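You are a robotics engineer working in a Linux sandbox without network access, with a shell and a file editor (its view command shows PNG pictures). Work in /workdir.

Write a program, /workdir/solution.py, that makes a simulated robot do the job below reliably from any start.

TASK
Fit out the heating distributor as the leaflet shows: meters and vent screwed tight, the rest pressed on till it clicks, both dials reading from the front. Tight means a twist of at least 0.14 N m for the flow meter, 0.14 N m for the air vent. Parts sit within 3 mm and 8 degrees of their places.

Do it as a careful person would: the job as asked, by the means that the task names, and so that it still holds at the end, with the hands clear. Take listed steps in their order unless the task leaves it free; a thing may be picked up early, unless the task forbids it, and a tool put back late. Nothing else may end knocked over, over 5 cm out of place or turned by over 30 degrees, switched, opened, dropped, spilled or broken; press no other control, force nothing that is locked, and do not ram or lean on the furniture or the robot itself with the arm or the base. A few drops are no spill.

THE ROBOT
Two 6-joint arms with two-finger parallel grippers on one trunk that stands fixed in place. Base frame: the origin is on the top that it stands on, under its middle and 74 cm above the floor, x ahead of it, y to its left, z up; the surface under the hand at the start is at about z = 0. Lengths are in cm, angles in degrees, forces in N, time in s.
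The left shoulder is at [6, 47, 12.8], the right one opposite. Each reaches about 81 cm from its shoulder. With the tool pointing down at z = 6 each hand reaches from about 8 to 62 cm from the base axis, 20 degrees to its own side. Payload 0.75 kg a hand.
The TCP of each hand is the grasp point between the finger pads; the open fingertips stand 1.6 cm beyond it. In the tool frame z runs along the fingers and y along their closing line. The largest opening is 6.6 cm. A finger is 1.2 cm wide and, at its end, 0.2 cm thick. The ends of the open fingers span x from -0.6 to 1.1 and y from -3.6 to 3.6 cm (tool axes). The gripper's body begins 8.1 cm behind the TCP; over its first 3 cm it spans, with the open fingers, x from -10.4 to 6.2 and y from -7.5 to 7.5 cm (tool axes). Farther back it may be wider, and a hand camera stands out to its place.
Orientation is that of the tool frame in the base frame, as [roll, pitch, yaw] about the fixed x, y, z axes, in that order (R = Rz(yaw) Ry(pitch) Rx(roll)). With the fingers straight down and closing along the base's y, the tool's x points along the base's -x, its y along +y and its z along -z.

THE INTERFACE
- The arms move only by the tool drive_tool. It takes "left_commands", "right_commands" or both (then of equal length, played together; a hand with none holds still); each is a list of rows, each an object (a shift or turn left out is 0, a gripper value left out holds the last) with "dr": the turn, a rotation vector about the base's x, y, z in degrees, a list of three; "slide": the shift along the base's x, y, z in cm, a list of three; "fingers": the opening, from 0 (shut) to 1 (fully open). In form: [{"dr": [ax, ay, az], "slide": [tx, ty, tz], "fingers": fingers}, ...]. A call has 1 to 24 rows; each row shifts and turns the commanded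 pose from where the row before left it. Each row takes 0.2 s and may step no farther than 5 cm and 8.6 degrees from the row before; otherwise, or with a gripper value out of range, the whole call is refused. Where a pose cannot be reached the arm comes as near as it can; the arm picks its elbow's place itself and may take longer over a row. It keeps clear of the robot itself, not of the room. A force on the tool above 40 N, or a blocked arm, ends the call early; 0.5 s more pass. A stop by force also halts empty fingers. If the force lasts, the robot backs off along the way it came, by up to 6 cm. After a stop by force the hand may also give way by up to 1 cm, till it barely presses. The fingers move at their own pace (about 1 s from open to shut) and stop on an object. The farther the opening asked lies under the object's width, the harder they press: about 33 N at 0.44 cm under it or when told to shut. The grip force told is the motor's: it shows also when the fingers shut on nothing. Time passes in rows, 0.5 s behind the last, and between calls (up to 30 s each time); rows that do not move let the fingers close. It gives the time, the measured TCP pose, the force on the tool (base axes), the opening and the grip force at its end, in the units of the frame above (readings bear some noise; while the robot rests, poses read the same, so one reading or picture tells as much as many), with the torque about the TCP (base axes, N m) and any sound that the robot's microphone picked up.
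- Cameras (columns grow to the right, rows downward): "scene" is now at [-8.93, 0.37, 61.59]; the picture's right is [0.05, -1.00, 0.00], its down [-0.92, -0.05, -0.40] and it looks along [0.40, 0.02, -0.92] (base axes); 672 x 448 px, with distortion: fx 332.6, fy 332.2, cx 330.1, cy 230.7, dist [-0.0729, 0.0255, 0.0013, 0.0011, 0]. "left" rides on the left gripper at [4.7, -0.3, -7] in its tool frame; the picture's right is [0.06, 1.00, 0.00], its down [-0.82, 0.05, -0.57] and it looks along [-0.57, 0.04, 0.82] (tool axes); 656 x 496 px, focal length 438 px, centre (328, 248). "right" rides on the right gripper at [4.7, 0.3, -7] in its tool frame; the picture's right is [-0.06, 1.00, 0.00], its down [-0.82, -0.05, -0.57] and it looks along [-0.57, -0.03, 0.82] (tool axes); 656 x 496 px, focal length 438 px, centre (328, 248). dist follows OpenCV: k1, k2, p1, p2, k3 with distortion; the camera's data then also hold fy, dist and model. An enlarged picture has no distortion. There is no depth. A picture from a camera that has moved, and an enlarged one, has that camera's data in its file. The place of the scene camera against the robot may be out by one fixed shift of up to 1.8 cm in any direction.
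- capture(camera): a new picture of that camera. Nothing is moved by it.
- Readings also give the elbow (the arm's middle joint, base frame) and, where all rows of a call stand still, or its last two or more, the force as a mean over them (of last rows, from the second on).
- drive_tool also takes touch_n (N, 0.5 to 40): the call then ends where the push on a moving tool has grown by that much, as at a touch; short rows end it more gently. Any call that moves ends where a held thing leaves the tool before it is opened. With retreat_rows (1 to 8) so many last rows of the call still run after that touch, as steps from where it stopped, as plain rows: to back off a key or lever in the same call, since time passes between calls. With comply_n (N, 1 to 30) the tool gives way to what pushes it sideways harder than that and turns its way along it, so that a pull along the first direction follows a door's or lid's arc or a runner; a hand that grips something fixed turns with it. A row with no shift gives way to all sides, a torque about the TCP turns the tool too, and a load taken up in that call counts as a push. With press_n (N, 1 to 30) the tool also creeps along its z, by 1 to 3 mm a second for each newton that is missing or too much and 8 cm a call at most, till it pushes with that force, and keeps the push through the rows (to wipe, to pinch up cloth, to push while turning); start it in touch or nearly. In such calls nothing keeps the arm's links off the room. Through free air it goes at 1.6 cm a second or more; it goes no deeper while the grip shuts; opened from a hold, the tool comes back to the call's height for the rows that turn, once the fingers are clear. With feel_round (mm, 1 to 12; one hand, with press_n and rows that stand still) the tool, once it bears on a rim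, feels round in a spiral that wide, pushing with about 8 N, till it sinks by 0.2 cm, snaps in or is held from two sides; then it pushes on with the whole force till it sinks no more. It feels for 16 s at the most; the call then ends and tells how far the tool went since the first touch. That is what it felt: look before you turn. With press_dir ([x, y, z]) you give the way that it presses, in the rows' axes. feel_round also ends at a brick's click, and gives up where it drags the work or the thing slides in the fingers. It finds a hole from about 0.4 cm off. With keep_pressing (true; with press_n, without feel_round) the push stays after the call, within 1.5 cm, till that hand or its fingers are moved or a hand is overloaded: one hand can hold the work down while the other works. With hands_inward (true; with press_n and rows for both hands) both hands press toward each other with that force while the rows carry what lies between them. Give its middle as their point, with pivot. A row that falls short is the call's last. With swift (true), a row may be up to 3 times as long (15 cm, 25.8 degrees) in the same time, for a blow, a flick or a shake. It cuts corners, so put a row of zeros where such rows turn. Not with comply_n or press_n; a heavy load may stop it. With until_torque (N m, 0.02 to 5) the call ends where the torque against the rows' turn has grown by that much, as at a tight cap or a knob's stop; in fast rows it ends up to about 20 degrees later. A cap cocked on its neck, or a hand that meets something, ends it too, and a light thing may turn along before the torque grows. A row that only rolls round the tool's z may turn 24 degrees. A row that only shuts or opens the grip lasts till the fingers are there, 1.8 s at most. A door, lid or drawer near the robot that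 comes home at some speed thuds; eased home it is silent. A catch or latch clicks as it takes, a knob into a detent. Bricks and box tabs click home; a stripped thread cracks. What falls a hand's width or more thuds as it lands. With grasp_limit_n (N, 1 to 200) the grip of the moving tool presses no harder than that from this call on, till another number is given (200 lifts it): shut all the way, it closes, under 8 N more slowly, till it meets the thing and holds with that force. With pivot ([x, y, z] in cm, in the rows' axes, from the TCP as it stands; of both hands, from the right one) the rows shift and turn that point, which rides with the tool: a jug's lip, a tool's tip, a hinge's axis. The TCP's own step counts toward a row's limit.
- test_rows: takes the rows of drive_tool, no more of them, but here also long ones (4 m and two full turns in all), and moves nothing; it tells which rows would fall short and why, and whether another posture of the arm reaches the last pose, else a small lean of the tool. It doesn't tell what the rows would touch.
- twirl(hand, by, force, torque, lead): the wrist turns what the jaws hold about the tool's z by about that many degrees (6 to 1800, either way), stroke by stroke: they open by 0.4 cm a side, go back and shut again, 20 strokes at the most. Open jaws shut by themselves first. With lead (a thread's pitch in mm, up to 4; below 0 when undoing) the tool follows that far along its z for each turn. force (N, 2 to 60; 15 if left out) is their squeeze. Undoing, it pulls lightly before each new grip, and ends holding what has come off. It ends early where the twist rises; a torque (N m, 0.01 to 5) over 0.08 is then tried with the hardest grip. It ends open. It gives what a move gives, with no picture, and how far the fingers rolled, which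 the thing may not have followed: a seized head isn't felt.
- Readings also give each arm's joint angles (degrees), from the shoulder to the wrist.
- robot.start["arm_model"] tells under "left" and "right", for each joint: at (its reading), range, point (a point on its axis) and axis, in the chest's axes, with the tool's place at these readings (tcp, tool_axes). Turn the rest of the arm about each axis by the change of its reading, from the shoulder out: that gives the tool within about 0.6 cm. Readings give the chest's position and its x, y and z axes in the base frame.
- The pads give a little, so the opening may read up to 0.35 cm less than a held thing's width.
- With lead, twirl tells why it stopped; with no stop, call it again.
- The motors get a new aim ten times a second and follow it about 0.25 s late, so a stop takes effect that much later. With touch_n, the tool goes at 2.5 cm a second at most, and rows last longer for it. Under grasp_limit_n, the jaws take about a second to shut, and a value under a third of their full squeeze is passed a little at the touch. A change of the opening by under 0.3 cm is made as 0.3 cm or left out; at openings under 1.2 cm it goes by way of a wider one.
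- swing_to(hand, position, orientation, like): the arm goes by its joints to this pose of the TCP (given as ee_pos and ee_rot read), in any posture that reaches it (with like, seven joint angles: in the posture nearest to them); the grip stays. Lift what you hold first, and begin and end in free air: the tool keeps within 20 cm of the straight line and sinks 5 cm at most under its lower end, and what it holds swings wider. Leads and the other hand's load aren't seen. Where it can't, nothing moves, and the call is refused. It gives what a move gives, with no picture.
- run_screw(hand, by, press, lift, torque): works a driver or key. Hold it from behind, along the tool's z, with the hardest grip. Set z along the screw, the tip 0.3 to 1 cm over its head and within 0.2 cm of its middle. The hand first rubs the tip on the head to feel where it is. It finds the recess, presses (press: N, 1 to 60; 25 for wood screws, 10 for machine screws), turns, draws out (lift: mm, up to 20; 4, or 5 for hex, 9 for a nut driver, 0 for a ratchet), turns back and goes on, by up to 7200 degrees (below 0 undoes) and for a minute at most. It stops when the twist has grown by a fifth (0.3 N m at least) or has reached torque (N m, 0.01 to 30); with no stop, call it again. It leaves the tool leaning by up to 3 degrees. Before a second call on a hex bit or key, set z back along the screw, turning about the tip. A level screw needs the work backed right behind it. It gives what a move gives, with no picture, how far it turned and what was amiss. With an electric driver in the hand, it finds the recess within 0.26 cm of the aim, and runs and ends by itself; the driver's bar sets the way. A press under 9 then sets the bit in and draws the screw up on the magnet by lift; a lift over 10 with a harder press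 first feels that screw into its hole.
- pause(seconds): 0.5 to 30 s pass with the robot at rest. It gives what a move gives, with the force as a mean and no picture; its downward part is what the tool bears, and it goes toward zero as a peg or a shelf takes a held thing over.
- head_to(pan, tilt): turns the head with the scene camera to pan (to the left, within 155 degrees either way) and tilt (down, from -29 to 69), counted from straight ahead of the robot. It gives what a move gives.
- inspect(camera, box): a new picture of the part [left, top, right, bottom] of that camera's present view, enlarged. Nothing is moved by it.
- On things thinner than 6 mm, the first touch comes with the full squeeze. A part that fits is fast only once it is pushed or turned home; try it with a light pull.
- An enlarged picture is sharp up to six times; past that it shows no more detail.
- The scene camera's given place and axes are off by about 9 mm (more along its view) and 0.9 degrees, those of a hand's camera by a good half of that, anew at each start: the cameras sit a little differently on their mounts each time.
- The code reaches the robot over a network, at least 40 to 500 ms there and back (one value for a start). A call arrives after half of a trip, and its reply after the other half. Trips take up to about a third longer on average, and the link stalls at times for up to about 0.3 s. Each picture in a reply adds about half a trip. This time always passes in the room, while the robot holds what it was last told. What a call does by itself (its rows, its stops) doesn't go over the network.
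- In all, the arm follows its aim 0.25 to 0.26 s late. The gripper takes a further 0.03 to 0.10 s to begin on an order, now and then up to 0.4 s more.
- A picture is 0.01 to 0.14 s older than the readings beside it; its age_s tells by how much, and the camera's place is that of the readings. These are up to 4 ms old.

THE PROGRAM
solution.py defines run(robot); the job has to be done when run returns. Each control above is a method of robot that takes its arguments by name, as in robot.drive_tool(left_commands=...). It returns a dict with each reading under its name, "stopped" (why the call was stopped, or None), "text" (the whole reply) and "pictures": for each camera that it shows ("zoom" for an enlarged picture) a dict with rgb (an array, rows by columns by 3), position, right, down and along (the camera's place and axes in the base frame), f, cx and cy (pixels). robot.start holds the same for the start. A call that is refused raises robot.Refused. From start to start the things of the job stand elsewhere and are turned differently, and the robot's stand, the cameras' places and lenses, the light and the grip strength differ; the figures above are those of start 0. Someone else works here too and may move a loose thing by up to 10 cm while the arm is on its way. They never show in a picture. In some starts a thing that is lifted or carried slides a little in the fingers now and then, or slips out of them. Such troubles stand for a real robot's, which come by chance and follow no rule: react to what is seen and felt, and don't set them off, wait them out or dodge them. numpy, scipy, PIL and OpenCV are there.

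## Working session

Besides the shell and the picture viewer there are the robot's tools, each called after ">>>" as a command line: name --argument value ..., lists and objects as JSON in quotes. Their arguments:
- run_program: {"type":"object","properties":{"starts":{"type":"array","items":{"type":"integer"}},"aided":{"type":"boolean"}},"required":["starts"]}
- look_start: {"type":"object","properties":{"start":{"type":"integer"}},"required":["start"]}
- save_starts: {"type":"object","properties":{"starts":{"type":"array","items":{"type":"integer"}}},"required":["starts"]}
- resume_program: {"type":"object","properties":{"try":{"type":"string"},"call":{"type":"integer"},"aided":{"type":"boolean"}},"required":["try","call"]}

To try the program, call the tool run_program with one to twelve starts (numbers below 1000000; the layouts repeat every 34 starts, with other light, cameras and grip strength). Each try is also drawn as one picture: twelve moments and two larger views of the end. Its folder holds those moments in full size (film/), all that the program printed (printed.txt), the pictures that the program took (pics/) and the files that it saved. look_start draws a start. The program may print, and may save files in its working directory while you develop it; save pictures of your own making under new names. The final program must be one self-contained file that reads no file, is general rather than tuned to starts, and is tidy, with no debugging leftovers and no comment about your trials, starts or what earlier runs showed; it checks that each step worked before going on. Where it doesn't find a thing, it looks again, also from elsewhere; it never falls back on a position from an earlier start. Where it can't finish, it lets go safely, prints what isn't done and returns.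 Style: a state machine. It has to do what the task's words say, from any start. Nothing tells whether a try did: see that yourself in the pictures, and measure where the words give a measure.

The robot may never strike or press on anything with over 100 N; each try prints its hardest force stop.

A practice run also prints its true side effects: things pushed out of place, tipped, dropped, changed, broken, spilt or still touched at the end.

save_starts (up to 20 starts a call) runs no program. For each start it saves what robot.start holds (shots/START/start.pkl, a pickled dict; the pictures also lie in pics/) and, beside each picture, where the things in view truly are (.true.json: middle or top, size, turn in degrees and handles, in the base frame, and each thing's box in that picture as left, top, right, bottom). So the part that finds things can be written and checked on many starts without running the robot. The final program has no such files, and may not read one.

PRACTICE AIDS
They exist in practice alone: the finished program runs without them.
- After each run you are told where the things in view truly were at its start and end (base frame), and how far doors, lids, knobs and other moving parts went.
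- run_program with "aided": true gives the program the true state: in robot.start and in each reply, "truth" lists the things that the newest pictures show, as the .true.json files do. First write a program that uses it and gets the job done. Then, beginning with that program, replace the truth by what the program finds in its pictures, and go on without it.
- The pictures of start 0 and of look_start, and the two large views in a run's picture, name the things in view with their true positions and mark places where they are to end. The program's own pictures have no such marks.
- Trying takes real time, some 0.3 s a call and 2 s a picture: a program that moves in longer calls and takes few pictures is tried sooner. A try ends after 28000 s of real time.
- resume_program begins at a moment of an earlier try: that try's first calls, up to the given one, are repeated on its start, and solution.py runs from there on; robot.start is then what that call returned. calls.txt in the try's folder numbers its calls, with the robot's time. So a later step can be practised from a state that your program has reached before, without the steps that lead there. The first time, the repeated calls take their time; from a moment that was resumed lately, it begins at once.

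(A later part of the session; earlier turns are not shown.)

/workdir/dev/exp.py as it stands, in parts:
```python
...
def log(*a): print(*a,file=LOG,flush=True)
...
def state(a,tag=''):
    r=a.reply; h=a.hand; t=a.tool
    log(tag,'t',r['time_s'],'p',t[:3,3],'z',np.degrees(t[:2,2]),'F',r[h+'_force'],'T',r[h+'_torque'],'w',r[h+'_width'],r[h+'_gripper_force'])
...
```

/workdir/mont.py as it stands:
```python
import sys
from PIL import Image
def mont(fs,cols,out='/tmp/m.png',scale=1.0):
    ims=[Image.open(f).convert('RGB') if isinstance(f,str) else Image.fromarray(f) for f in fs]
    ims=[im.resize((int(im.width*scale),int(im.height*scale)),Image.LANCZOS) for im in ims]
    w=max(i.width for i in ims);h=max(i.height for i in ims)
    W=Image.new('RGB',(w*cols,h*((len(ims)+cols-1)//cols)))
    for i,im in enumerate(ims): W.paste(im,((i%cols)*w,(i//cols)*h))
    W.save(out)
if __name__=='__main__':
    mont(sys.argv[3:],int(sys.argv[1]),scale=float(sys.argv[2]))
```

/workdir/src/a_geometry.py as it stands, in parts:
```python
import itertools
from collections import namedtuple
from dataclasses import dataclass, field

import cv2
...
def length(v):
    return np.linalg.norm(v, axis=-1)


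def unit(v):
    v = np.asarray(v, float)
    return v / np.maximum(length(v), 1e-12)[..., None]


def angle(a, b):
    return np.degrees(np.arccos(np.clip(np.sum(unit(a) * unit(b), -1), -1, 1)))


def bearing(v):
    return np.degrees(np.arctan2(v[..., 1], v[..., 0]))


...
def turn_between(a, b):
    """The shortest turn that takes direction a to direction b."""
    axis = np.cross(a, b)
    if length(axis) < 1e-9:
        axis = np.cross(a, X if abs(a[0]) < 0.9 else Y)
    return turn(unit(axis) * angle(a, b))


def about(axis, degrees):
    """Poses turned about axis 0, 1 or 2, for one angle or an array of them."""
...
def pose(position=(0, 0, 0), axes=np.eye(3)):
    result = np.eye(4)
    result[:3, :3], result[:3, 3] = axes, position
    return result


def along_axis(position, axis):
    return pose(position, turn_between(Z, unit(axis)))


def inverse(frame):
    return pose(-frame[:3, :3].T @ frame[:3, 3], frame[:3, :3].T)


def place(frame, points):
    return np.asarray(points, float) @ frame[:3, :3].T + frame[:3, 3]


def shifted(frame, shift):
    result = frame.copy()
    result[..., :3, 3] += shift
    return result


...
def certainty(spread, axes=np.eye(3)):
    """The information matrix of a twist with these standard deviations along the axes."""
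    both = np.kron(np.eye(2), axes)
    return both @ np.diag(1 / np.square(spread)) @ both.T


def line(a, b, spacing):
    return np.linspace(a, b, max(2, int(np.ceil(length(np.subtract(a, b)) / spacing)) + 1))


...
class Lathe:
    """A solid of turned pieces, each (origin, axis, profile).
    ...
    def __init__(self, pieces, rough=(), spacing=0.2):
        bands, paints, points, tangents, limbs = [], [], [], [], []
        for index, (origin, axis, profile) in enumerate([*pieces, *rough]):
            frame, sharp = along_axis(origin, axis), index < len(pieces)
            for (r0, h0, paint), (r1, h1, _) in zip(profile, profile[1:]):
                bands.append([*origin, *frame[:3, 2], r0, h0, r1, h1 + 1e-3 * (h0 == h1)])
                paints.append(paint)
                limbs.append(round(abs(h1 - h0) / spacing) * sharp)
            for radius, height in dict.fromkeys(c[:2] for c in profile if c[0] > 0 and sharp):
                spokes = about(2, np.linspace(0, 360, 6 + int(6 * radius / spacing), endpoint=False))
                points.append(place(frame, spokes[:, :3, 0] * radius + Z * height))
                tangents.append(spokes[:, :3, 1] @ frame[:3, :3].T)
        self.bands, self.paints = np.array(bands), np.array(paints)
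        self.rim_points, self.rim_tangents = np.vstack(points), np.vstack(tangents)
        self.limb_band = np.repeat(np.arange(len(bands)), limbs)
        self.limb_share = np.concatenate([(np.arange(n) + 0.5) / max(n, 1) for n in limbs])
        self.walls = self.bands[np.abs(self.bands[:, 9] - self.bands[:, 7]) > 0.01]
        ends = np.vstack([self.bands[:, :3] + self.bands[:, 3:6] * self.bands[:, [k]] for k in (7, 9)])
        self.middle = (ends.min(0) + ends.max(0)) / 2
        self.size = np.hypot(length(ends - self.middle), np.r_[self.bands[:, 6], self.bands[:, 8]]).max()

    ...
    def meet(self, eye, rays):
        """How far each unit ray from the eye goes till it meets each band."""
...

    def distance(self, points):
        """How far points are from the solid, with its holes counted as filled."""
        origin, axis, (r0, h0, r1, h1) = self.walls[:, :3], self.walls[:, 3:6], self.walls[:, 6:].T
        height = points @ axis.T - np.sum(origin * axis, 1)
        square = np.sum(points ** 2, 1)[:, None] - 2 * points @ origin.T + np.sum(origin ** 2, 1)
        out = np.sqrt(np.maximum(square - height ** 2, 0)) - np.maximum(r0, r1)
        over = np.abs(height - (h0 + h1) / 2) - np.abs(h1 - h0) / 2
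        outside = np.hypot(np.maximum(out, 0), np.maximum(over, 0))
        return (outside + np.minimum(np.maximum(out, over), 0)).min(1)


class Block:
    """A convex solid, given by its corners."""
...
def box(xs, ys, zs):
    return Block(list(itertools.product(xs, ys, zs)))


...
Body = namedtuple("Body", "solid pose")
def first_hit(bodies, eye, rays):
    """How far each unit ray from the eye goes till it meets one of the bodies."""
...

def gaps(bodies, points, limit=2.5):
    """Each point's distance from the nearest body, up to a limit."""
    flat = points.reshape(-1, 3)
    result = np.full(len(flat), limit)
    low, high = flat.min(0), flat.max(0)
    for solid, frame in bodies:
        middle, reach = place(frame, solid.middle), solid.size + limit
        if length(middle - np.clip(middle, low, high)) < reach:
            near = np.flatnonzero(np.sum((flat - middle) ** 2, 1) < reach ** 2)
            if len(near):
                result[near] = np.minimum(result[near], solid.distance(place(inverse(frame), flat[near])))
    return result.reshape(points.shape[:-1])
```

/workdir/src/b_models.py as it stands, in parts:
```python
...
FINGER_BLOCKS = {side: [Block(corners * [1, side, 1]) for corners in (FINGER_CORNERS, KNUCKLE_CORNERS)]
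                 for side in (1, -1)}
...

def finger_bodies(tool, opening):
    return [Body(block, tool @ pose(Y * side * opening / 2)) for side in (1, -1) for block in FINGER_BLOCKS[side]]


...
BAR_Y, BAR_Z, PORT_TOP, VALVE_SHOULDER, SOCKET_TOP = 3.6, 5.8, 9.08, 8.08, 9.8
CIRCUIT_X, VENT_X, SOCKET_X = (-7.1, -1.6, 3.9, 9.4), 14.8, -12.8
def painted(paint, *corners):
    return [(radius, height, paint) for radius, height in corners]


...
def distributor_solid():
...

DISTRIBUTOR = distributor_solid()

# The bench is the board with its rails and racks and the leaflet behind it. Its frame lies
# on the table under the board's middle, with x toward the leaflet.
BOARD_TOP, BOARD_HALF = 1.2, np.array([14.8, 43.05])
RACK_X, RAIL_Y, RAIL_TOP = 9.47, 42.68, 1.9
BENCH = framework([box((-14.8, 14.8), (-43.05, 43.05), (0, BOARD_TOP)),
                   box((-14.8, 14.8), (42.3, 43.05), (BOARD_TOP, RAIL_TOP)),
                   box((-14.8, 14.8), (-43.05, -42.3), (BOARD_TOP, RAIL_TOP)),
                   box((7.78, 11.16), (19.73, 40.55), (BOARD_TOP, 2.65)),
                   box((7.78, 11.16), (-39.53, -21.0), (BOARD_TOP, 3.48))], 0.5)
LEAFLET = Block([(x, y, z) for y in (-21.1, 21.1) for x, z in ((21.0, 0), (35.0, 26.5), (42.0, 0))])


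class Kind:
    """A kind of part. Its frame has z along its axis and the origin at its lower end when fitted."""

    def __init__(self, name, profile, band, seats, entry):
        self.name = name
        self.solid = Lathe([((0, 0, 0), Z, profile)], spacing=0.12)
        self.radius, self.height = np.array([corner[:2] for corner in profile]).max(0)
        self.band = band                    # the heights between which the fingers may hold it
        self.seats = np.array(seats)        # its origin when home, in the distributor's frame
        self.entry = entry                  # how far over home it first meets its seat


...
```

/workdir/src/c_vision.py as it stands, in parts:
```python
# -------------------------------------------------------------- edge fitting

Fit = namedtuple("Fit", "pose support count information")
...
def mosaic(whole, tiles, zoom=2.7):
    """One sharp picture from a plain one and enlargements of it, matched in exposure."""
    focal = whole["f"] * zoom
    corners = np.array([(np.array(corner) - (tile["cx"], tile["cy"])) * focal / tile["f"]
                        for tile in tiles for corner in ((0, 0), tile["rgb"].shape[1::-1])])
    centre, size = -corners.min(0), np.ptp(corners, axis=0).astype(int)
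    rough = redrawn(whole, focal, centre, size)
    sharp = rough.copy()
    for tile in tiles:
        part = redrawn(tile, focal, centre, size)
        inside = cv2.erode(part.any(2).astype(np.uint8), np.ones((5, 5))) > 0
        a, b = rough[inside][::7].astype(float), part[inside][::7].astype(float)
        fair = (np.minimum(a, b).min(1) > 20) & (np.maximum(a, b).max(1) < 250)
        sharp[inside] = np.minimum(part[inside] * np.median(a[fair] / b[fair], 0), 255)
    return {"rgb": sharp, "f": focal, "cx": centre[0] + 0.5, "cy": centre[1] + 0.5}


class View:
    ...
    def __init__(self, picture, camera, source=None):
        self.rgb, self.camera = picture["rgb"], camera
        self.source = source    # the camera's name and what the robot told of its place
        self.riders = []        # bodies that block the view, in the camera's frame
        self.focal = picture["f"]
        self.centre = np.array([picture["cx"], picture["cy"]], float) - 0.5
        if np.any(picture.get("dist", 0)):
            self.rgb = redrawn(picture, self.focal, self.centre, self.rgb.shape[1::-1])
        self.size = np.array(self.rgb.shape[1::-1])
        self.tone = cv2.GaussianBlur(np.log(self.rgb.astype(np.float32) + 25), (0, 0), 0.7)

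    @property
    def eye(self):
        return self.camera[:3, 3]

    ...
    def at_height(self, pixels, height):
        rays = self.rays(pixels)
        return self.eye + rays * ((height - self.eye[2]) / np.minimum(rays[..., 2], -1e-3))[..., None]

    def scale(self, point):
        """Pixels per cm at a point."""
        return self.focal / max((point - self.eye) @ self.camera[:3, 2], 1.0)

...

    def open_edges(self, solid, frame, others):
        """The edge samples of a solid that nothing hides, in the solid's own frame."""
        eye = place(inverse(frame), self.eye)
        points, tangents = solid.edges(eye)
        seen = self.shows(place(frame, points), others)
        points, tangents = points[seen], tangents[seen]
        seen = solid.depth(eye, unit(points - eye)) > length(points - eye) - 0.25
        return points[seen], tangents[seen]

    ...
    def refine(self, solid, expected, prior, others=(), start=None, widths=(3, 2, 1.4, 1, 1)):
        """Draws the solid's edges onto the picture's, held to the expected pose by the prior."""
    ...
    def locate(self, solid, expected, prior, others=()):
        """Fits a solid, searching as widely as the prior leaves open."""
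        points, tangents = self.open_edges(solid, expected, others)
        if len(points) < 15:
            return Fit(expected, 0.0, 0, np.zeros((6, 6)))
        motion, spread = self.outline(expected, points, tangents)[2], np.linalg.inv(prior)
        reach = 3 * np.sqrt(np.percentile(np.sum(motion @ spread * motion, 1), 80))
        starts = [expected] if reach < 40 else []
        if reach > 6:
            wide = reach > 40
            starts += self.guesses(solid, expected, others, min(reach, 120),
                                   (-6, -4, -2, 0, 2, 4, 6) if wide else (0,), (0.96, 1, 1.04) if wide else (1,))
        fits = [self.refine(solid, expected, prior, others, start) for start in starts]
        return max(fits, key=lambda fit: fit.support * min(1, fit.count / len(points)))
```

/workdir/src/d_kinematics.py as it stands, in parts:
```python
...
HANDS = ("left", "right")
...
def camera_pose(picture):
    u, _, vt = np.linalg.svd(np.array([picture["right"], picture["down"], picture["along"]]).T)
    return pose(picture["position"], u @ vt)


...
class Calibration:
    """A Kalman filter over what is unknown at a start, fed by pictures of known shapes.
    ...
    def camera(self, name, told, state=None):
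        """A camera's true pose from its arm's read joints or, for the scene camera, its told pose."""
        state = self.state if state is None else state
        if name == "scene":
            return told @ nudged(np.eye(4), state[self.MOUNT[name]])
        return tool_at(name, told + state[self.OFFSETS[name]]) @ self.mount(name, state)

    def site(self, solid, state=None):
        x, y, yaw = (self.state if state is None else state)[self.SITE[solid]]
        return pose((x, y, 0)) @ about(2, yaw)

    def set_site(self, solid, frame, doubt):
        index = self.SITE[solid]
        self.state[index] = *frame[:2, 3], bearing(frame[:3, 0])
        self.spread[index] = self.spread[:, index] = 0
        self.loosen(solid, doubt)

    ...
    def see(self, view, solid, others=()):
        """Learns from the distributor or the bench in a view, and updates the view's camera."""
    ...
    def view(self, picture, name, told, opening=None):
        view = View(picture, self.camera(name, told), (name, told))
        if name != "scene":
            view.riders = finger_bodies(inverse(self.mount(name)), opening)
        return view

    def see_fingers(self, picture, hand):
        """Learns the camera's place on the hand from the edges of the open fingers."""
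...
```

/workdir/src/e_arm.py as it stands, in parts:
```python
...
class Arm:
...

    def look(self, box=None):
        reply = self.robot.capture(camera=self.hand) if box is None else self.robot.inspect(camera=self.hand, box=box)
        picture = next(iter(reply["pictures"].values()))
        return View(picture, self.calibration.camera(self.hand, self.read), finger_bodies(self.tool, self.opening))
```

View /tmp/m.png

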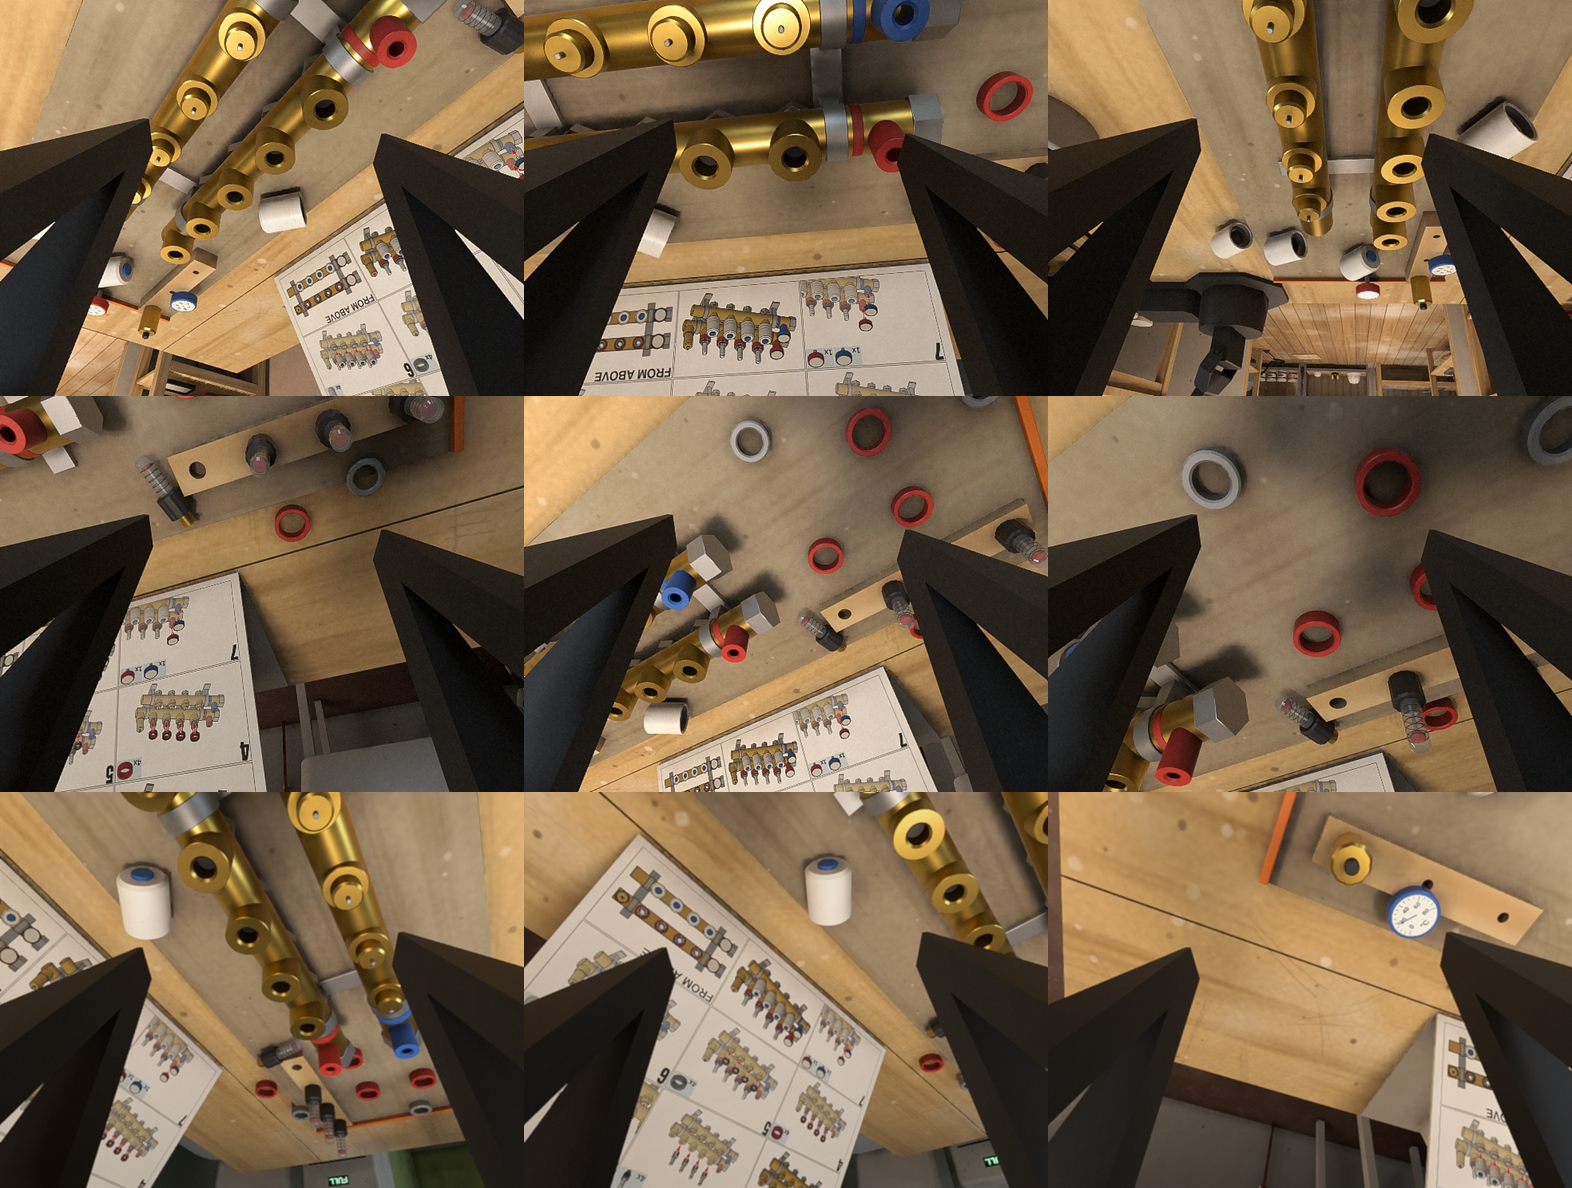

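```bash
cd /workdir && export OMP_NUM_THREADS=1 && python3 - <<'E'
import re
p='src/a_geometry.py'; s=open(p).read()
s=s.replace('''import itertools
from collections import namedtuple
from dataclasses import dataclass, field
''','''import functools
import itertools
from collections import namedtuple
from dataclasses import dataclass, field
''')
s=s.replace('''def line(a, b, spacing):''','''def ramp(value, zero, one):
    return np.clip((value - zero) / (one - zero), 0, 1)


def grid(xs, ys):
    return np.stack(np.meshgrid(xs, ys, indexing="ij"), -1)


def line(a, b, spacing):''')
s=s.replace('''    def distance(self, points):
        """How far points are from the solid, with its holes counted as filled."""
        origin, axis, (r0, h0, r1, h1) = self.walls[:, :3], self.walls[:, 3:6], self.walls[:, 6:].T
        height = points @ axis.T - np.sum(origin * axis, 1)
        square = np.sum(points ** 2, 1)[:, None] - 2 * points @ origin.T + np.sum(origin ** 2, 1)
        out = np.sqrt(np.maximum(square - height ** 2, 0)) - np.maximum(r0, r1)
        over = np.abs(height - (h0 + h1) / 2) - np.abs(h1 - h0) / 2
        outside = np.hypot(np.maximum(out, 0), np.maximum(over, 0))
        return (outside + np.minimum(np.maximum(out, over), 0)).min(1)
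''','''    @functools.cache
    def skin(self, spacing):
        """Points all over the surface."""
        points = []
        for band in self.bands:
            spokes = about(2, np.linspace(0, 360, 6 + int(6.3 * max(band[6::2]) / spacing)))[:, :3, 0]
            circles = [spokes * radius + Z * height for radius, height in line(band[6:8], band[8:], spacing)]
            points.append(place(along_axis(band[:3], band[3:6]), np.vstack(circles)))
        return np.vstack(points)
''')
s=s.replace('''        self.walls = self.bands[np.abs(self.bands[:, 9] - self.bands[:, 7]) > 0.01]
''','')
s=s.replace('''
    def distance(self, points):
        return (points @ self.planes[:, :3].T + self.planes[:, 3]).max(1)
''','')
s=s[:s.index('def gaps(')]
open(p,'w').write(s)

p='src/b_models.py'; s=open(p).read()
s=s.replace('''def finger_bodies(tool, opening):
    return [Body(block, tool @ pose(Y * side * opening / 2)) for side in (1, -1) for block in FINGER_BLOCKS[side]]
''','''HAND_BLOCKS = [box((-3.2, 3.2), (-7.5, 7.5), (-12, -8.1)),      # the rails that the fingers run on
               box((-10.4, 0), (-3.2, 3.2), (-14, -8.1)),       # a bracket
               box((2.8, 7.0), (-2.8, 2.8), (-11, -5.8)),       # the camera
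               box((-3.5, 3.5), (-3.5, 3.5), (-23, -12))]       # the wrist

# The robot's stands: the post of the head and the two arms' bases.
STANDS = [box((-5, 5), (-5, 5), (0, 3)), box((-12, 2.5), (-2.5, 2.5), (0, 70))]
for _y in (47, -47):
    STANDS += [Block([(x, _y + y, z) for x, y in ((16.2, 6), (10, 12), (-20, 12), (16.2, -6), (10, -12), (-20, -12))
                      for z in (0, 2.5)]), box((-20, 13), (_y - 7.5, _y + 7.5), (0, 16))]


def finger_bodies(tool, opening):
    return [Body(block, tool @ pose(Y * side * opening / 2)) for side in (1, -1) for block in FINGER_BLOCKS[side]]
''')
s=s.replace('''DISTRIBUTOR = distributor_solid()
''','''DISTRIBUTOR = distributor_solid()
DISTRIBUTOR_FEET = [box((-11, 13.3), (-5, 5), (0, 4.5)),
                    *(box((x - 1.1, x + 1.1), (-7.3, 7.3), (0, 1.5)) for x in (-9.79, 12.1))]
DISTRIBUTOR_MARKS = ([((x, y, BAR_Z + 0.8), "brass", 1) for x in np.arange(-8, 16.5, 2) for y in (BAR_Y, -BAR_Y)]
                     + [((SOCKET_X, BAR_Y, 9), "red", 5), ((SOCKET_X, -BAR_Y, 9), "blue", 5)])
''')
s=s.replace('''LEAFLET = Block([(x, y, z) for y in (-21.1, 21.1) for x, z in ((21.0, 0), (35.0, 26.5), (42.0, 0))])
''','''BENCH_MARKS = [((x, y, RAIL_TOP), "orange", 1) for x in np.linspace(-14.4, 14.4, 17) for y in (RAIL_Y, -RAIL_Y)]
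LEAFLET = [box((21 + 0.53 * z, 42), (-21.3, 21.3), (0, z + 2)) for z in np.arange(0, 26, 2.0)]
RACK_HOLES = np.array([(RACK_X, 21.73 + 5.6 * k, 2.65) for k in range(4)]
                      + [(RACK_X, y, 3.48) for y in (-37.17, -30.3, -23.4)])
TABLE_LOW, TABLE_HIGH = np.array([-42, -60]), np.array([40, 60])
''')
s=s[:s.index('class Kind:')]+'''@dataclass(eq=False)
class Kind:
    """A kind of part. Its frame has z along its axis and the origin at its lower end when fitted."""
    name: str
    profile: list
    seats: list             # its origin when home, in the distributor's frame
    entry: float            # how far over home it must be to clear its seat
    paint: str              # the paint that gives it away, and the least area of it that shows
    area: float
    tilts: tuple            # how it may come to rest, the usual ways first
    stem: float = 0.0       # the length of a stem that goes into a hole

    def __post_init__(self):
        self.solid = Lathe([((0, 0, 0), Z, self.profile)], spacing=0.12)
        self.radius, self.height = np.array([corner[:2] for corner in self.profile]).max(0)


def dial_kind(colour, y):
    profile = (painted("grey", (0, 0), (0.4, 0)) + painted(colour, (0.4, 2.0), (2.0, 2.0), (2.0, 3.25))
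               + painted("white", (1.72, 3.38), (0, 3.38)))
    return Kind(colour + " dial", profile, [(SOCKET_X, y, SOCKET_TOP - 2.0)], entry=2.0, paint=colour, area=0.8,
                tilts=((0, 51, 180), (15, 32, 70, 90, 110, 160)), stem=2.0)


STEM = painted("brass", (0, 0), (0.46, 0), (0.61, 0.15))
METER = Kind("flow meter",
             STEM + painted("black", (0.61, 1.22), (1.17, 1.22), (1.17, 3.27), (1.02, 3.43))
             + painted("clear", (0.69, 3.43), (0.69, 6.6), (0.5, 6.8), (0, 6.8)),
             [(x, BAR_Y, PORT_TOP - 1.22) for x in CIRCUIT_X], entry=1.22, paint="black", area=1.5,
             tilts=((0, 92), (75, 108)), stem=1.22)
VENT = Kind("air vent",
            STEM + painted("brass", (0.61, 1.22), (1.38, 1.22), (1.38, 5.0), (1.18, 5.2))
            + painted("black", (0.5, 5.2), (0.5, 5.9), (0, 5.9)),
            [(VENT_X, BAR_Y, PORT_TOP - 1.22)], entry=1.22, paint="brass", area=2.0,
            tilts=((0, 90), (75, 105)), stem=1.22)
COLLAR = Kind("lock collar",
              painted("red", (1.25, 0), (1.7, 0), (1.7, 1.23), (1.35, 1.27), (1.25, 1.16), (1.25, 0)),
              [(x, BAR_Y, PORT_TOP) for x in CIRCUIT_X], entry=5.6, paint="red", area=0.9,
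              tilts=((0,), (15, 30, 45, 60, 75, 89)))
RING = Kind("adaptor ring",
            painted("grey", (1.04, 0), (1.61, 0), (1.61, 0.88), (1.49, 1.01), (1.16, 1.01), (1.04, 0.88), (1.04, 0)),
            [(x, -BAR_Y, VALVE_SHOULDER) for x in CIRCUIT_X], entry=1.75, paint="grey", area=0.9,
            tilts=((0,), (15, 30, 45, 60, 75, 89)))
ACTUATOR = Kind("actuator head",
                painted("hollow", (0, 1.5), (1.65, 1.5)) + painted("white", (1.65, 0), (2.0, 0), (2.0, 4.5), (1.7, 4.8))
                + painted("blue", (0.9, 4.8), (0.9, 5.03), (0, 5.03)),
                [(x, -BAR_Y, VALVE_SHOULDER) for x in CIRCUIT_X], entry=1.75, paint="white", area=3.5,
                tilts=((0, 90, 180), (18, 72, 108, 162)))
RED_DIAL, BLUE_DIAL = dial_kind("red", BAR_Y), dial_kind("blue", -BAR_Y)
KINDS = (METER, VENT, COLLAR, RING, ACTUATOR, RED_DIAL, BLUE_DIAL)      # in the leaflet's order


# ------------------------------------------------------------------- terrain

class Terrain:
    """A map of how high things stand."""

    CELL, CORNER, SHAPE = 0.2, np.array([-24, -72]), np.array([520, 720])

    def __init__(self, bodies):
        self.heights = np.zeros(self.SHAPE, np.float32)
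        blocks = [place(frame, solid.corners) for solid, frame in bodies if isinstance(solid, Block)]
        for corners in sorted(blocks, key=lambda corners: corners[:, 2].max()):
            outline = cv2.convexHull(((corners[:, :2] - self.CORNER) / self.CELL - 0.5).astype(np.float32))
            cv2.fillConvexPoly(self.heights, np.round(outline[..., ::-1] * 16).astype(np.int32),
                               corners[:, 2].max(), shift=4)
        for solid, frame in bodies:
            if isinstance(solid, Lathe):
                points = place(frame, solid.skin(0.14))
                np.maximum.at(self.heights.ravel(), self.cells(points), points[:, 2].astype(np.float32))
        self.layers = {0: self.heights}

    def cells(self, points):
        i, j = (np.clip(((points[..., k] - self.CORNER[k]) / self.CELL).astype(int), 0, self.SHAPE[k] - 1)
                for k in (0, 1))
        return i * self.SHAPE[1] + j

    def height(self, points, margin=0.0):
        """The greatest height within a margin round each point; with a margin below 0, the least."""
        steps = round(margin / self.CELL)
        if steps not in self.layers:
            disc = cv2.getStructuringElement(cv2.MORPH_ELLIPSE, (2 * abs(steps) + 1,) * 2)
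            self.layers[steps] = (cv2.dilate if steps > 0 else cv2.erode)(self.heights, disc)
        return self.layers[steps].ravel()[self.cells(points)]

    def headroom(self, points, margin=0.0):
        return (points[..., 2] - self.height(points, margin)).min(-1)


'''
open(p,'w').write(s)

p='src/c_vision.py'; s=open(p).read()
s=s.replace('''    sharp = rough.copy()
''','''    sharp = rough.astype(np.float32)
''').replace('''np.minimum(part[inside] * np.median(a[fair] / b[fair], 0), 255)''','''part[inside] * np.median(a[fair] / b[fair], 0)''')
s=s.replace('''        self.tone = cv2.GaussianBlur(np.log(self.rgb.astype(np.float32) + 25), (0, 0), 0.7)
''','''        self.colours = cv2.GaussianBlur(self.rgb.astype(np.float32), (0, 0), 0.7)
        self.tone = np.log(self.colours + 25)
        self.gain = np.ones(3, np.float32)
''')
s=s.replace('''    def open_edges(self, solid''','''    def sample(self, points):
        """The colours at an array of points, in rows and columns."""
        return cv2.remap(self.colours, self.pixels(points).astype(np.float32), None, cv2.INTER_LINEAR) / self.gain

    def bare(self, points, others):
        """Whether the lines of sight through these points are in the picture and meet none of the bodies."""
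        flat = points.reshape(-1, 3)
        pixels = self.pixels(flat)
        seen = np.all((pixels > 2) & (pixels < self.size - 3), 1)
        seen[seen] = np.isinf(first_hit([*self.blockers, *others], self.eye, unit(flat[seen] - self.eye)))
        return seen.reshape(points.shape[:-1])

    def across(self, point, reach, spacing):
        """A square grid of points round this one, facing the camera, and the grid's axes."""
        axes = turn_between(self.camera[:3, 2], unit(point - self.eye)) @ self.camera[:3, :3]
        steps = np.arange(-round(reach / spacing), round(reach / spacing) + 1) * spacing
        return point + grid(steps, steps) @ axes[:, :2].T, axes

    def open_edges(self, solid''')
s=s.replace('''        starts = [expected] if reach < 40 else []
''','''        starts = [expected]
''')
s=s.replace('''# -------------------------------------------------------------- edge fitting
''','''# ------------------------------------------------------------------ pictures
''')
open(p,'w').write(s)
p='src/e_arm.py'; s=open(p).read()
s=s[:s.index('    def look(')]+'''    def look(self):
        picture = self.robot.capture(camera=self.hand)["pictures"][self.hand]
        return self.calibration.view(picture, self.hand, self.read, self.opening)


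'''
open(p,'w').write(s)
E
cat > src/f_finding.py <<'E'
# ------------------------------------------------------------- finding things

BOARD_COLOUR, TABLE_COLOUR = np.array([150, 128, 102]), np.array([190, 154, 106])
PLAN_CELL, STAMP_CELL = 0.4, 0.25
PLAN = grid(np.arange(-8, 72, PLAN_CELL), np.arange(-66, 66, PLAN_CELL))

Sighting = namedtuple("Sighting", "kind pose spread support agreement share evidence")


def plan_at(height):
    return np.dstack([PLAN, np.full(PLAN.shape[:2], height)])


def paints_of(colours):
    """How much each colour looks like each paint, from 0 to 1."""
    r, g, b = np.moveaxis(np.log(np.maximum(colours, 0) + 12), -1, 0)
    warmth = g - b
    redness = r - g - 0.04 - 0.5 * warmth
    red = ramp(redness, 0.15, 0.35) * ramp(warmth, 0.6, 0.45)
    blue = ramp(warmth, -0.12, -0.25)
    plain = ramp(warmth, 0.18, 0.08) * (1 - blue) * (1 - red)
    black = ramp(g, 4.5, 4.2) * ramp(warmth, 0.35, 0.2) * (1 - blue) * (1 - red)
    return {"red": red, "blue": blue, "black": black,
            "orange": ramp(redness, 0.06, 0.14) * ramp(warmth, 0.35, 0.5),
            "brass": ramp(warmth, 0.42, 0.55) * ramp(redness, 0.15, 0.08),
            "white": plain * ramp(g, 4.0, 4.7),
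            "grey": plain * ramp(g, 3.5, 3.9) * ramp(g, 5.8, 5.4),
            "hollow": 0.3 + 0.7 * np.maximum(plain, black),
            "clear": 0.3 + 0.7 * np.maximum(np.maximum(plain, black), red)}


def balance(view, bench, others):
    """Takes out the picture's brightness and colour cast, going by the board and the table."""
    points = view.at_height(grid(*(np.linspace(4, n - 5, 45) for n in view.size)), BOARD_TOP)
    local = place(inverse(bench), points)[..., :2]
    seen = view.bare(points, others) & np.all((local > TABLE_LOW) & (local < TABLE_HIGH), -1)
    board = np.all(np.abs(local) < BOARD_HALF, -1)
    if np.sum(seen & board) > 150:
        seen &= board
    if seen.sum() > 20:
        ratios = view.sample(points) / np.where(board[..., None], BOARD_COLOUR, TABLE_COLOUR)
        ratios = np.log(ratios[seen] + 0.01)
        view.gain *= np.exp(np.median(ratios - ratios[:, 1:2], 0) + np.percentile(ratios[:, 1], 60))


def find_site(view, marks, yaws):
    """Where on the table a pattern of painted marks fits best, and how well."""
    maps = {(point[2], paint): None for point, paint, _ in marks}
    for height, paint in maps:
        shown = paints_of(view.sample(plan_at(height)))[paint]
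        maps[height, paint] = np.pad(cv2.GaussianBlur(shown, (0, 0), 0.8), 120)
    best, (rows, columns) = (0, None), PLAN.shape[:2]
    for yaw in yaws:
        score = np.zeros((rows, columns), np.float32)
        for point, paint, weight in marks:
            i, j = np.round(place(about(2, yaw), point)[:2] / PLAN_CELL).astype(int) + 120
            score += weight * maps[point[2], paint][i:i + rows, j:j + columns]
        if score.max() > best[0]:
            best = score.max(), pose((*PLAN.reshape(-1, 2)[score.argmax()], 0)) @ about(2, yaw)
    return best[1], best[0] / sum(weight for _, _, weight in marks)


def paints_seen(kind, eye, points):
    """The paint of a part on each line of sight, in the part's own frame; empty beside it."""
    met = kind.solid.meet(eye, unit(points.reshape(-1, 3) - eye))
    return np.where(np.isfinite(met.min(1)), kind.solid.paints[met.argmin(1)], "").reshape(points.shape[:-1])


@functools.cache
def stamp_of(kind, slant):
    """A part's paints and a rim round them, seen with its axis at this slant from the line of sight."""
    count = 2 * int((kind.solid.size + 0.5) / STAMP_CELL)
    steps = np.arange(-count, count + 1) * STAMP_CELL / 2
    to_part = pose(kind.solid.middle) @ about(1, -slant)
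    points = place(to_part, np.pad(grid(steps, steps), ((0, 0), (0, 0), (0, 1))))
    seen = paints_seen(kind, place(to_part, -40 * Z), points)
    rim = cv2.dilate((seen != "").astype(np.uint8), np.ones((7, 7))) > (seen != "")
    layers = np.dstack([*(seen == paint for paint in np.unique(kind.solid.paints)), rim])
    return cv2.GaussianBlur(layers.astype(np.float32), (0, 0), 0.8)


@functools.cache
def resting_axes(kind):
    """Directions that a resting part's axis may have, and how likely each is."""
    found = [(about(2, heading) @ about(1, tilt), weight) for tilts, weight in zip(kind.tilts, (1, 0.9))
             for tilt in tilts
             for heading in np.linspace(0, 360, max(1, round(30 * np.sin(np.radians(tilt)))), endpoint=False)]
    return np.array([frame[:3, 2] for frame, _ in found]), np.array([weight for _, weight in found])


def blobs(view, kinds, bench, others):
    """Places where a kind's telling paint shows, with the kind."""
    points = plan_at(2.5)
    local = place(inverse(bench), points)[..., :2]
    wanted = np.all((local > TABLE_LOW) & (local < TABLE_HIGH), -1) & (length(points - view.eye) < 90)
    wanted &= view.eye[2] > 0.35 * length(points - view.eye)
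    wanted[wanted] = view.bare(points[wanted], others)
    shown = paints_of(view.sample(points))
    wanted = cv2.erode(wanted.astype(np.float32), np.ones((3, 3)))
    for kind in kinds:
        paint, width = shown[kind.paint] * wanted, 0.75 * kind.radius / PLAN_CELL
        near, far = (cv2.GaussianBlur(paint, (0, 0), sigma) for sigma in (width, 2.5 * width))
        area = (near - far) * 12 * (width * PLAN_CELL) ** 2
        peaks = (area > kind.area) & (area == cv2.dilate(area, np.ones((7, 7))))
        for point in points[peaks][np.argsort(-area[peaks])][:14]:
            yield kind, point


def likely_poses(view, kind, point, others):
    """Poses of a part near a point whose paints match the picture's; their depth is still open."""
    count = int((kind.solid.size + 0.5) / STAMP_CELL)
    points, axes = view.across(point, count * STAMP_CELL + 2, STAMP_CELL)
    fine = view.across(point, count * STAMP_CELL + 2, STAMP_CELL / 2)[0]
    shown = paints_of(view.sample(fine))
    layers = np.dstack([*(2 * shown[paint] - 1 for paint in np.unique(kind.solid.paints)), -0.6 * shown[kind.paint]])
    layers = cv2.pyrDown(layers) * view.bare(points, others)[..., None]
    directions, weights = resting_axes(kind)
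    size, stamps = 2 * count + 1, []
    for direction in directions @ axes:
        matrix = cv2.getRotationMatrix2D((2.0 * count,) * 2, float(bearing(direction)), 0.5) - [0, 0, count]
        stamps.append(cv2.warpAffine(stamp_of(kind, 6 * round(angle(direction, Z) / 6)), matrix, (size, size)))
    windows = np.lib.stride_tricks.sliding_window_view(layers, stamps[0].shape)
    scores = windows.reshape(-1, stamps[0].size) @ np.reshape(stamps, (len(stamps), -1)).T * STAMP_CELL ** 2
    middles = points[count:-count, count:-count].reshape(-1, 3)[scores.argmax(0)]
    scores, found = scores.max(0) * weights, []
    least = max(0.6 * kind.area, 0.75 * scores.max())
    while len(found) < 3 and scores.max() > least:
        best = scores.argmax()
        found.append(along_axis(middles[best], directions[best]) @ pose(-kind.solid.middle))
        scores[angle(directions, directions[best]) < 25] = 0
    return found


def at_rest(view, kind, frame, bench, ground):
    """A pose slid along the line of sight till the part lies on the ground or stands in a rack's hole."""
    ray = unit(place(frame, kind.solid.middle) - view.eye)
    if kind.stem and angle(frame[:3, 2], Z) < 15:
        for hole in place(bench, RACK_HOLES):
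            standing = pose(hole - Z * kind.stem)
            if length(np.cross(place(standing, kind.solid.middle) - view.eye, ray)) < 0.8:
                return shifted(frame, ray * (standing[2, 3] - frame[2, 3]) / ray[2])
    slides = np.arange(-4, 4, 0.25)[:, None] * ray / -ray[2]
    room = ground.headroom(place(frame, kind.solid.skin(0.5)) + slides[:, None], -0.2)
    lowest = np.flatnonzero(room >= 0)[-1] if room.max() >= 0 else 0
    return shifted(frame, slides[lowest] + ray * min(max(room[lowest], 0), 0.25) / -ray[2])


def judged(view, kind, fit, spread, others):
    """A fit with how much of the part shows and how well the paints agree."""
    points, _ = view.across(place(fit.pose, kind.solid.middle), kind.solid.size, 0.2)
    to_part = inverse(fit.pose)
    paints = paints_seen(kind, place(to_part, view.eye), place(to_part, points))
    seen = paints != ""
    whole = seen.sum()
    seen[seen] = view.bare(points[seen], others)
    shown = paints_of(view.sample(points))
    agreed = sum(shown[paint][seen & (paints == paint)].sum() for paint in np.unique(kind.solid.paints))
    agreement = agreed / max(seen.sum(), 1)
    evidence = seen.sum() * 0.04 * (2 * agreement - 1) * fit.support
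    return Sighting(kind, fit.pose, spread, fit.support, agreement, seen.sum() / max(whole, 1), evidence)


def believable(sighting):
    return sighting.share > 0.25 and sighting.support > 0.45 and sighting.agreement + sighting.support > 1.2


def sight(view, kind, point, bench, ground, others):
    """The best explanation of a blob as a part of this kind."""
    found = []
    for frame in likely_poses(view, kind, point, others):
        coarse = max(2.0, 0.22 * view.scale(frame[:3, 3]))
        for tilt, widths in ((7, (coarse, 0.7 * coarse, 0.45 * coarse)), (5, (0.35 * coarse + 0.7, 1, 1))):
            frame = at_rest(view, kind, frame, bench, ground)
            prior = certainty([0.5, 0.5, 0.2, tilt, tilt, tilt])
            fit = view.refine(kind.solid, frame, prior, others, widths=widths)
            frame = fit.pose
        found.append(judged(view, kind, fit, np.linalg.inv(prior + fit.information), others))
    return max(found, key=lambda sighting: sighting.evidence, default=None)


def find_parts(view, kinds, bench, ground, others):
    """Parts in a view, the plainest first, each accounting for pixels that none before it has."""
    found = [sight(view, kind, point, bench, ground, others) for kind, point in blobs(view, kinds, bench, others)]
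    taken, others = [], list(others)
    for sighting in sorted(filter(None, found), key=lambda sighting: -sighting.evidence):
        fit = Fit(sighting.pose, sighting.support, 0, None)
        if believable(sighting) and believable(judged(view, sighting.kind, fit, None, others)):
            taken.append(sighting)
            others.append(Body(sighting.kind.solid, sighting.pose))
    return taken


E
cat > dev/ds.py <<'E'
from lib import *
STARTS=[0,2,3,4,6,7,9,11,13,14,15,16]
def load(s):
    d=pickle.load(open(f'/workdir/runs/014_start{s}/data.pkl','rb')); d['start']=pickle.load(open(f'/workdir/shots/{s}/start.pkl','rb')); return d
def fixed(cal):
    B=cal.site(BENCH); D=cal.site(DISTRIBUTOR)
    return [Body(DISTRIBUTOR,D),*(Body(b,D) for b in DISTRIBUTOR_FEET),*(Body(b,B) for b in LEAFLET),*(Body(b,np.eye(4)) for b in STANDS)]
def calibrated(s,bench=True):
    d=load(s); cal=Calibration(d['start']); sup=[]
    for h in HANDS: cal.see_fingers(d['start']['pictures'][h],h)
    v=cal.view(mosaic(d['plain'],d['scene']),'scene',camera_pose(d['plain']))
    balance(v,pose([32,0,0]),[])
    B,sb=find_site(v,BENCH_MARKS,np.arange(-30,31,1.5)); cal.set_site(BENCH,B,2); balance(v,B,[])
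    D,sd=find_site(v,DISTRIBUTOR_MARKS,np.arange(0,360,3)); cal.set_site(DISTRIBUTOR,D,2); sup.append('%.2f %.2f'%(sb,sd))
    mk=lambda p:cal.view(p,p['hand'],p['read'],p['w'])
    for w in [v]+d['hand']+[v]:
        w=w if w is v else mk(w); w.camera=cal.camera(*w.source)
        f=cal.see(w,DISTRIBUTOR); g=(bench or w is v) and cal.see(w,BENCH,[Body(DISTRIBUTOR,cal.site(DISTRIBUTOR))]); sup.append('%d/%d'%(f.support*100 if f else 0,g.support*100 if g else 0))
    return d,cal,v,[mk(p) for p in d['hand']],' '.join(sup)
E
cat > /tmp/a.py <<'E'
import sys; sys.path.insert(0,'/workdir/dev')
from ds import *
for s in STARTS:
  for b in (True,False):
    t=time.time(); d,cal,v,hv,sup=calibrated(s,b); D=[t for t in d['truth'] if t['name']=='heating distributor'][0]
    print(s,sup,cal.state[30:33]-[*D['centre'][:2],D['yaw']%360],cal.state[33:],'%.1fs'%(time.time()-t))
E
python3 /tmp/a.py
```

```text
0 0.55 0.91 83/64 79/66 80/0 82/65 82/0 76/66 77/74 74/78 70/56 69/51 69/56 66/59 0/67 62/63 0/58 83/76 [  -0.44   -0.27 -360.06] [30.7   5.03 -1.08] 3.1s
0 0.55 0.91 83/64 79/0 80/0 82/0 82/0 76/0 77/0 74/0 70/0 69/0 69/0 66/0 0/0 62/0 0/0 83/76 [  -0.45   -0.26 -360.07] [30.7   5.1  -1.12] 2.8s
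2 0.46 0.88 83/73 79/59 78/0 79/55 80/0 0/75 76/73 0/72 79/72 76/66 78/0 80/0 63/66 79/72 73/73 83/72 [  -0.25    0.28 -359.72] [32.31 -4.85  0.28] 3.2s
2 0.46 0.88 83/73 79/0 78/0 79/0 80/0 0/0 76/0 0/0 79/0 76/0 78/0 80/0 63/0 79/0 73/0 83/73 [  -0.26    0.29 -359.7 ] [32.32 -4.79  0.23] 2.8s
3 0.57 0.90 84/73 76/57 77/0 77/50 75/64 0/70 70/62 0/59 78/67 77/59 78/0 80/0 69/64 79/66 70/62 84/73 [  -0.13   -0.09 -360.22] [32.42 -6.23 -0.23] 3.2s
3 0.57 0.90 84/73 76/0 77/0 78/0 75/0 0/0 70/0 0/0 78/0 77/0 78/0 80/0 69/0 79/0 70/0 84/73 [  -0.16   -0.08 -360.21] [32.37 -6.19 -0.33] 2.7s
4 0.51 0.94 82/59 81/69 78/66 79/58 84/0 0/65 74/71 0/60 75/53 71/0 71/0 73/0 0/61 68/59 0/52 82/72 [-0.05 -0.11 -0.04] [32.44  4.97  0.22] 3.3s
4 0.51 0.94 82/59 81/0 78/0 79/0 84/0 0/0 74/0 0/0 75/0 71/0 71/0 74/0 0/0 69/0 0/0 82/72 [-0.05 -0.11 -0.03] [32.39  5.04  0.23] 3.1s
6 0.83 0.94 82/78 74/73 79/0 76/61 77/69 0/67 73/72 0/65 79/55 71/66 80/0 75/0 70/63 75/72 75/68 82/78 [ 0.04 -0.22 -0.47] [32.58 -5.15 -0.31] 3.4s
6 0.83 0.94 82/78 74/0 79/0 76/0 77/0 0/0 73/0 0/0 79/0 71/0 80/0 75/0 71/0 75/0 76/0 82/78 [ 0.04 -0.21 -0.47] [32.57 -5.11 -0.38] 2.8s
7 0.72 0.96 79/80 79/65 77/0 81/60 80/0 0/70 75/74 0/68 82/69 81/65 79/0 82/0 0/69 76/73 0/68 79/80 [   0.42   -0.04 -360.04] [33.07 -5.14 -0.3 ] 3.1s
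7 0.72 0.96 79/80 79/0 77/0 81/0 80/0 0/0 75/0 0/0 82/0 81/0 79/0 82/0 0/0 76/0 0/0 79/80 [   0.39   -0.03 -360.03] [32.94 -5.12 -0.31] 2.7s
9 0.51 0.89 80/58 70/60 0/61 0/0 80/0 0/68 0/68 0/68 74/62 69/58 74/0 74/0 0/63 76/64 69/59 80/68 [   0.19    0.05 -359.98] [32.82 -4.96 -0.09] 3.2s
9 0.51 0.89 80/58 70/0 0/0 0/0 80/0 0/0 0/0 0/0 74/0 69/0 74/0 75/0 0/0 76/0 69/0 80/68 [   0.06    0.08 -359.83] [32.67 -4.95  0.09] 2.8s
11 0.74 0.93 80/73 78/62 78/71 77/62 77/67 0/75 79/77 0/77 71/62 67/61 69/0 70/0 0/56 0/62 0/0 80/72 [  -0.82    0.13 -360.15] [31.8  -5.03 -0.05] 3.1s
11 0.74 0.93 80/73 78/0 78/0 77/0 77/0 0/0 78/0 0/0 70/0 67/0 69/0 70/0 0/0 0/0 0/0 80/72 [  -0.9     0.15 -360.2 ] [31.75 -4.95 -0.22] 2.6s
13 0.45 0.88 79/72 71/56 72/71 69/0 74/0 0/66 70/70 0/65 80/69 74/67 0/0 74/0 63/64 79/67 71/59 79/72 [   0.6     0.19 -360.01] [33.17 -4.91 -0.02] 3.2s
13 0.45 0.88 79/72 71/0 72/0 69/0 74/0 0/0 70/0 0/0 80/0 74/0 0/0 74/0 63/0 79/0 71/0 79/72 [   0.56    0.2  -360.02] [33.14 -4.88 -0.14] 2.8s
14 0.40 0.89 84/64 81/58 81/0 83/53 81/59 0/70 0/76 0/78 71/62 69/61 69/0 70/0 0/56 69/65 61/62 84/79 [   0.36    0.11 -359.44] [32.93 -4.97  0.58] 3.2s
14 0.40 0.89 84/64 81/0 81/0 83/0 81/0 0/0 0/0 0/0 71/0 69/0 69/0 70/0 0/0 69/0 61/0 84/78 [   0.35    0.09 -359.51] [32.97 -4.85  0.43] 2.7s
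15 0.20 0.88 80/70 78/59 0/64 0/0 75/63 0/69 0/71 0/59 77/71 73/63 76/66 76/62 72/66 77/68 72/62 80/70 [  -0.3    -0.23 -361.08] [32.21 -5.42 -1.07] 3.3s
15 0.20 0.88 80/70 78/0 0/0 0/0 75/0 0/0 68/0 0/0 77/0 73/0 76/0 76/0 72/0 77/0 72/0 80/70 [  -0.43   -0.14 -360.91] [32.13 -5.21 -0.98] 2.7s
16 0.86 0.93 86/76 71/60 73/63 71/0 67/57 0/59 64/64 0/55 77/64 75/65 0/0 74/0 0/58 76/68 0/61 86/76 [   0.17   -0.28 -360.84] [32.68 -5.42 -0.83] 3.3s
16 0.86 0.93 86/76 71/0 73/0 71/0 67/0 0/0 64/0 0/0 77/0 75/0 0/0 75/0 0/0 76/0 0/0 86/76 [   0.13   -0.29 -360.87] [32.65 -5.44 -0.85] 2.8s
```

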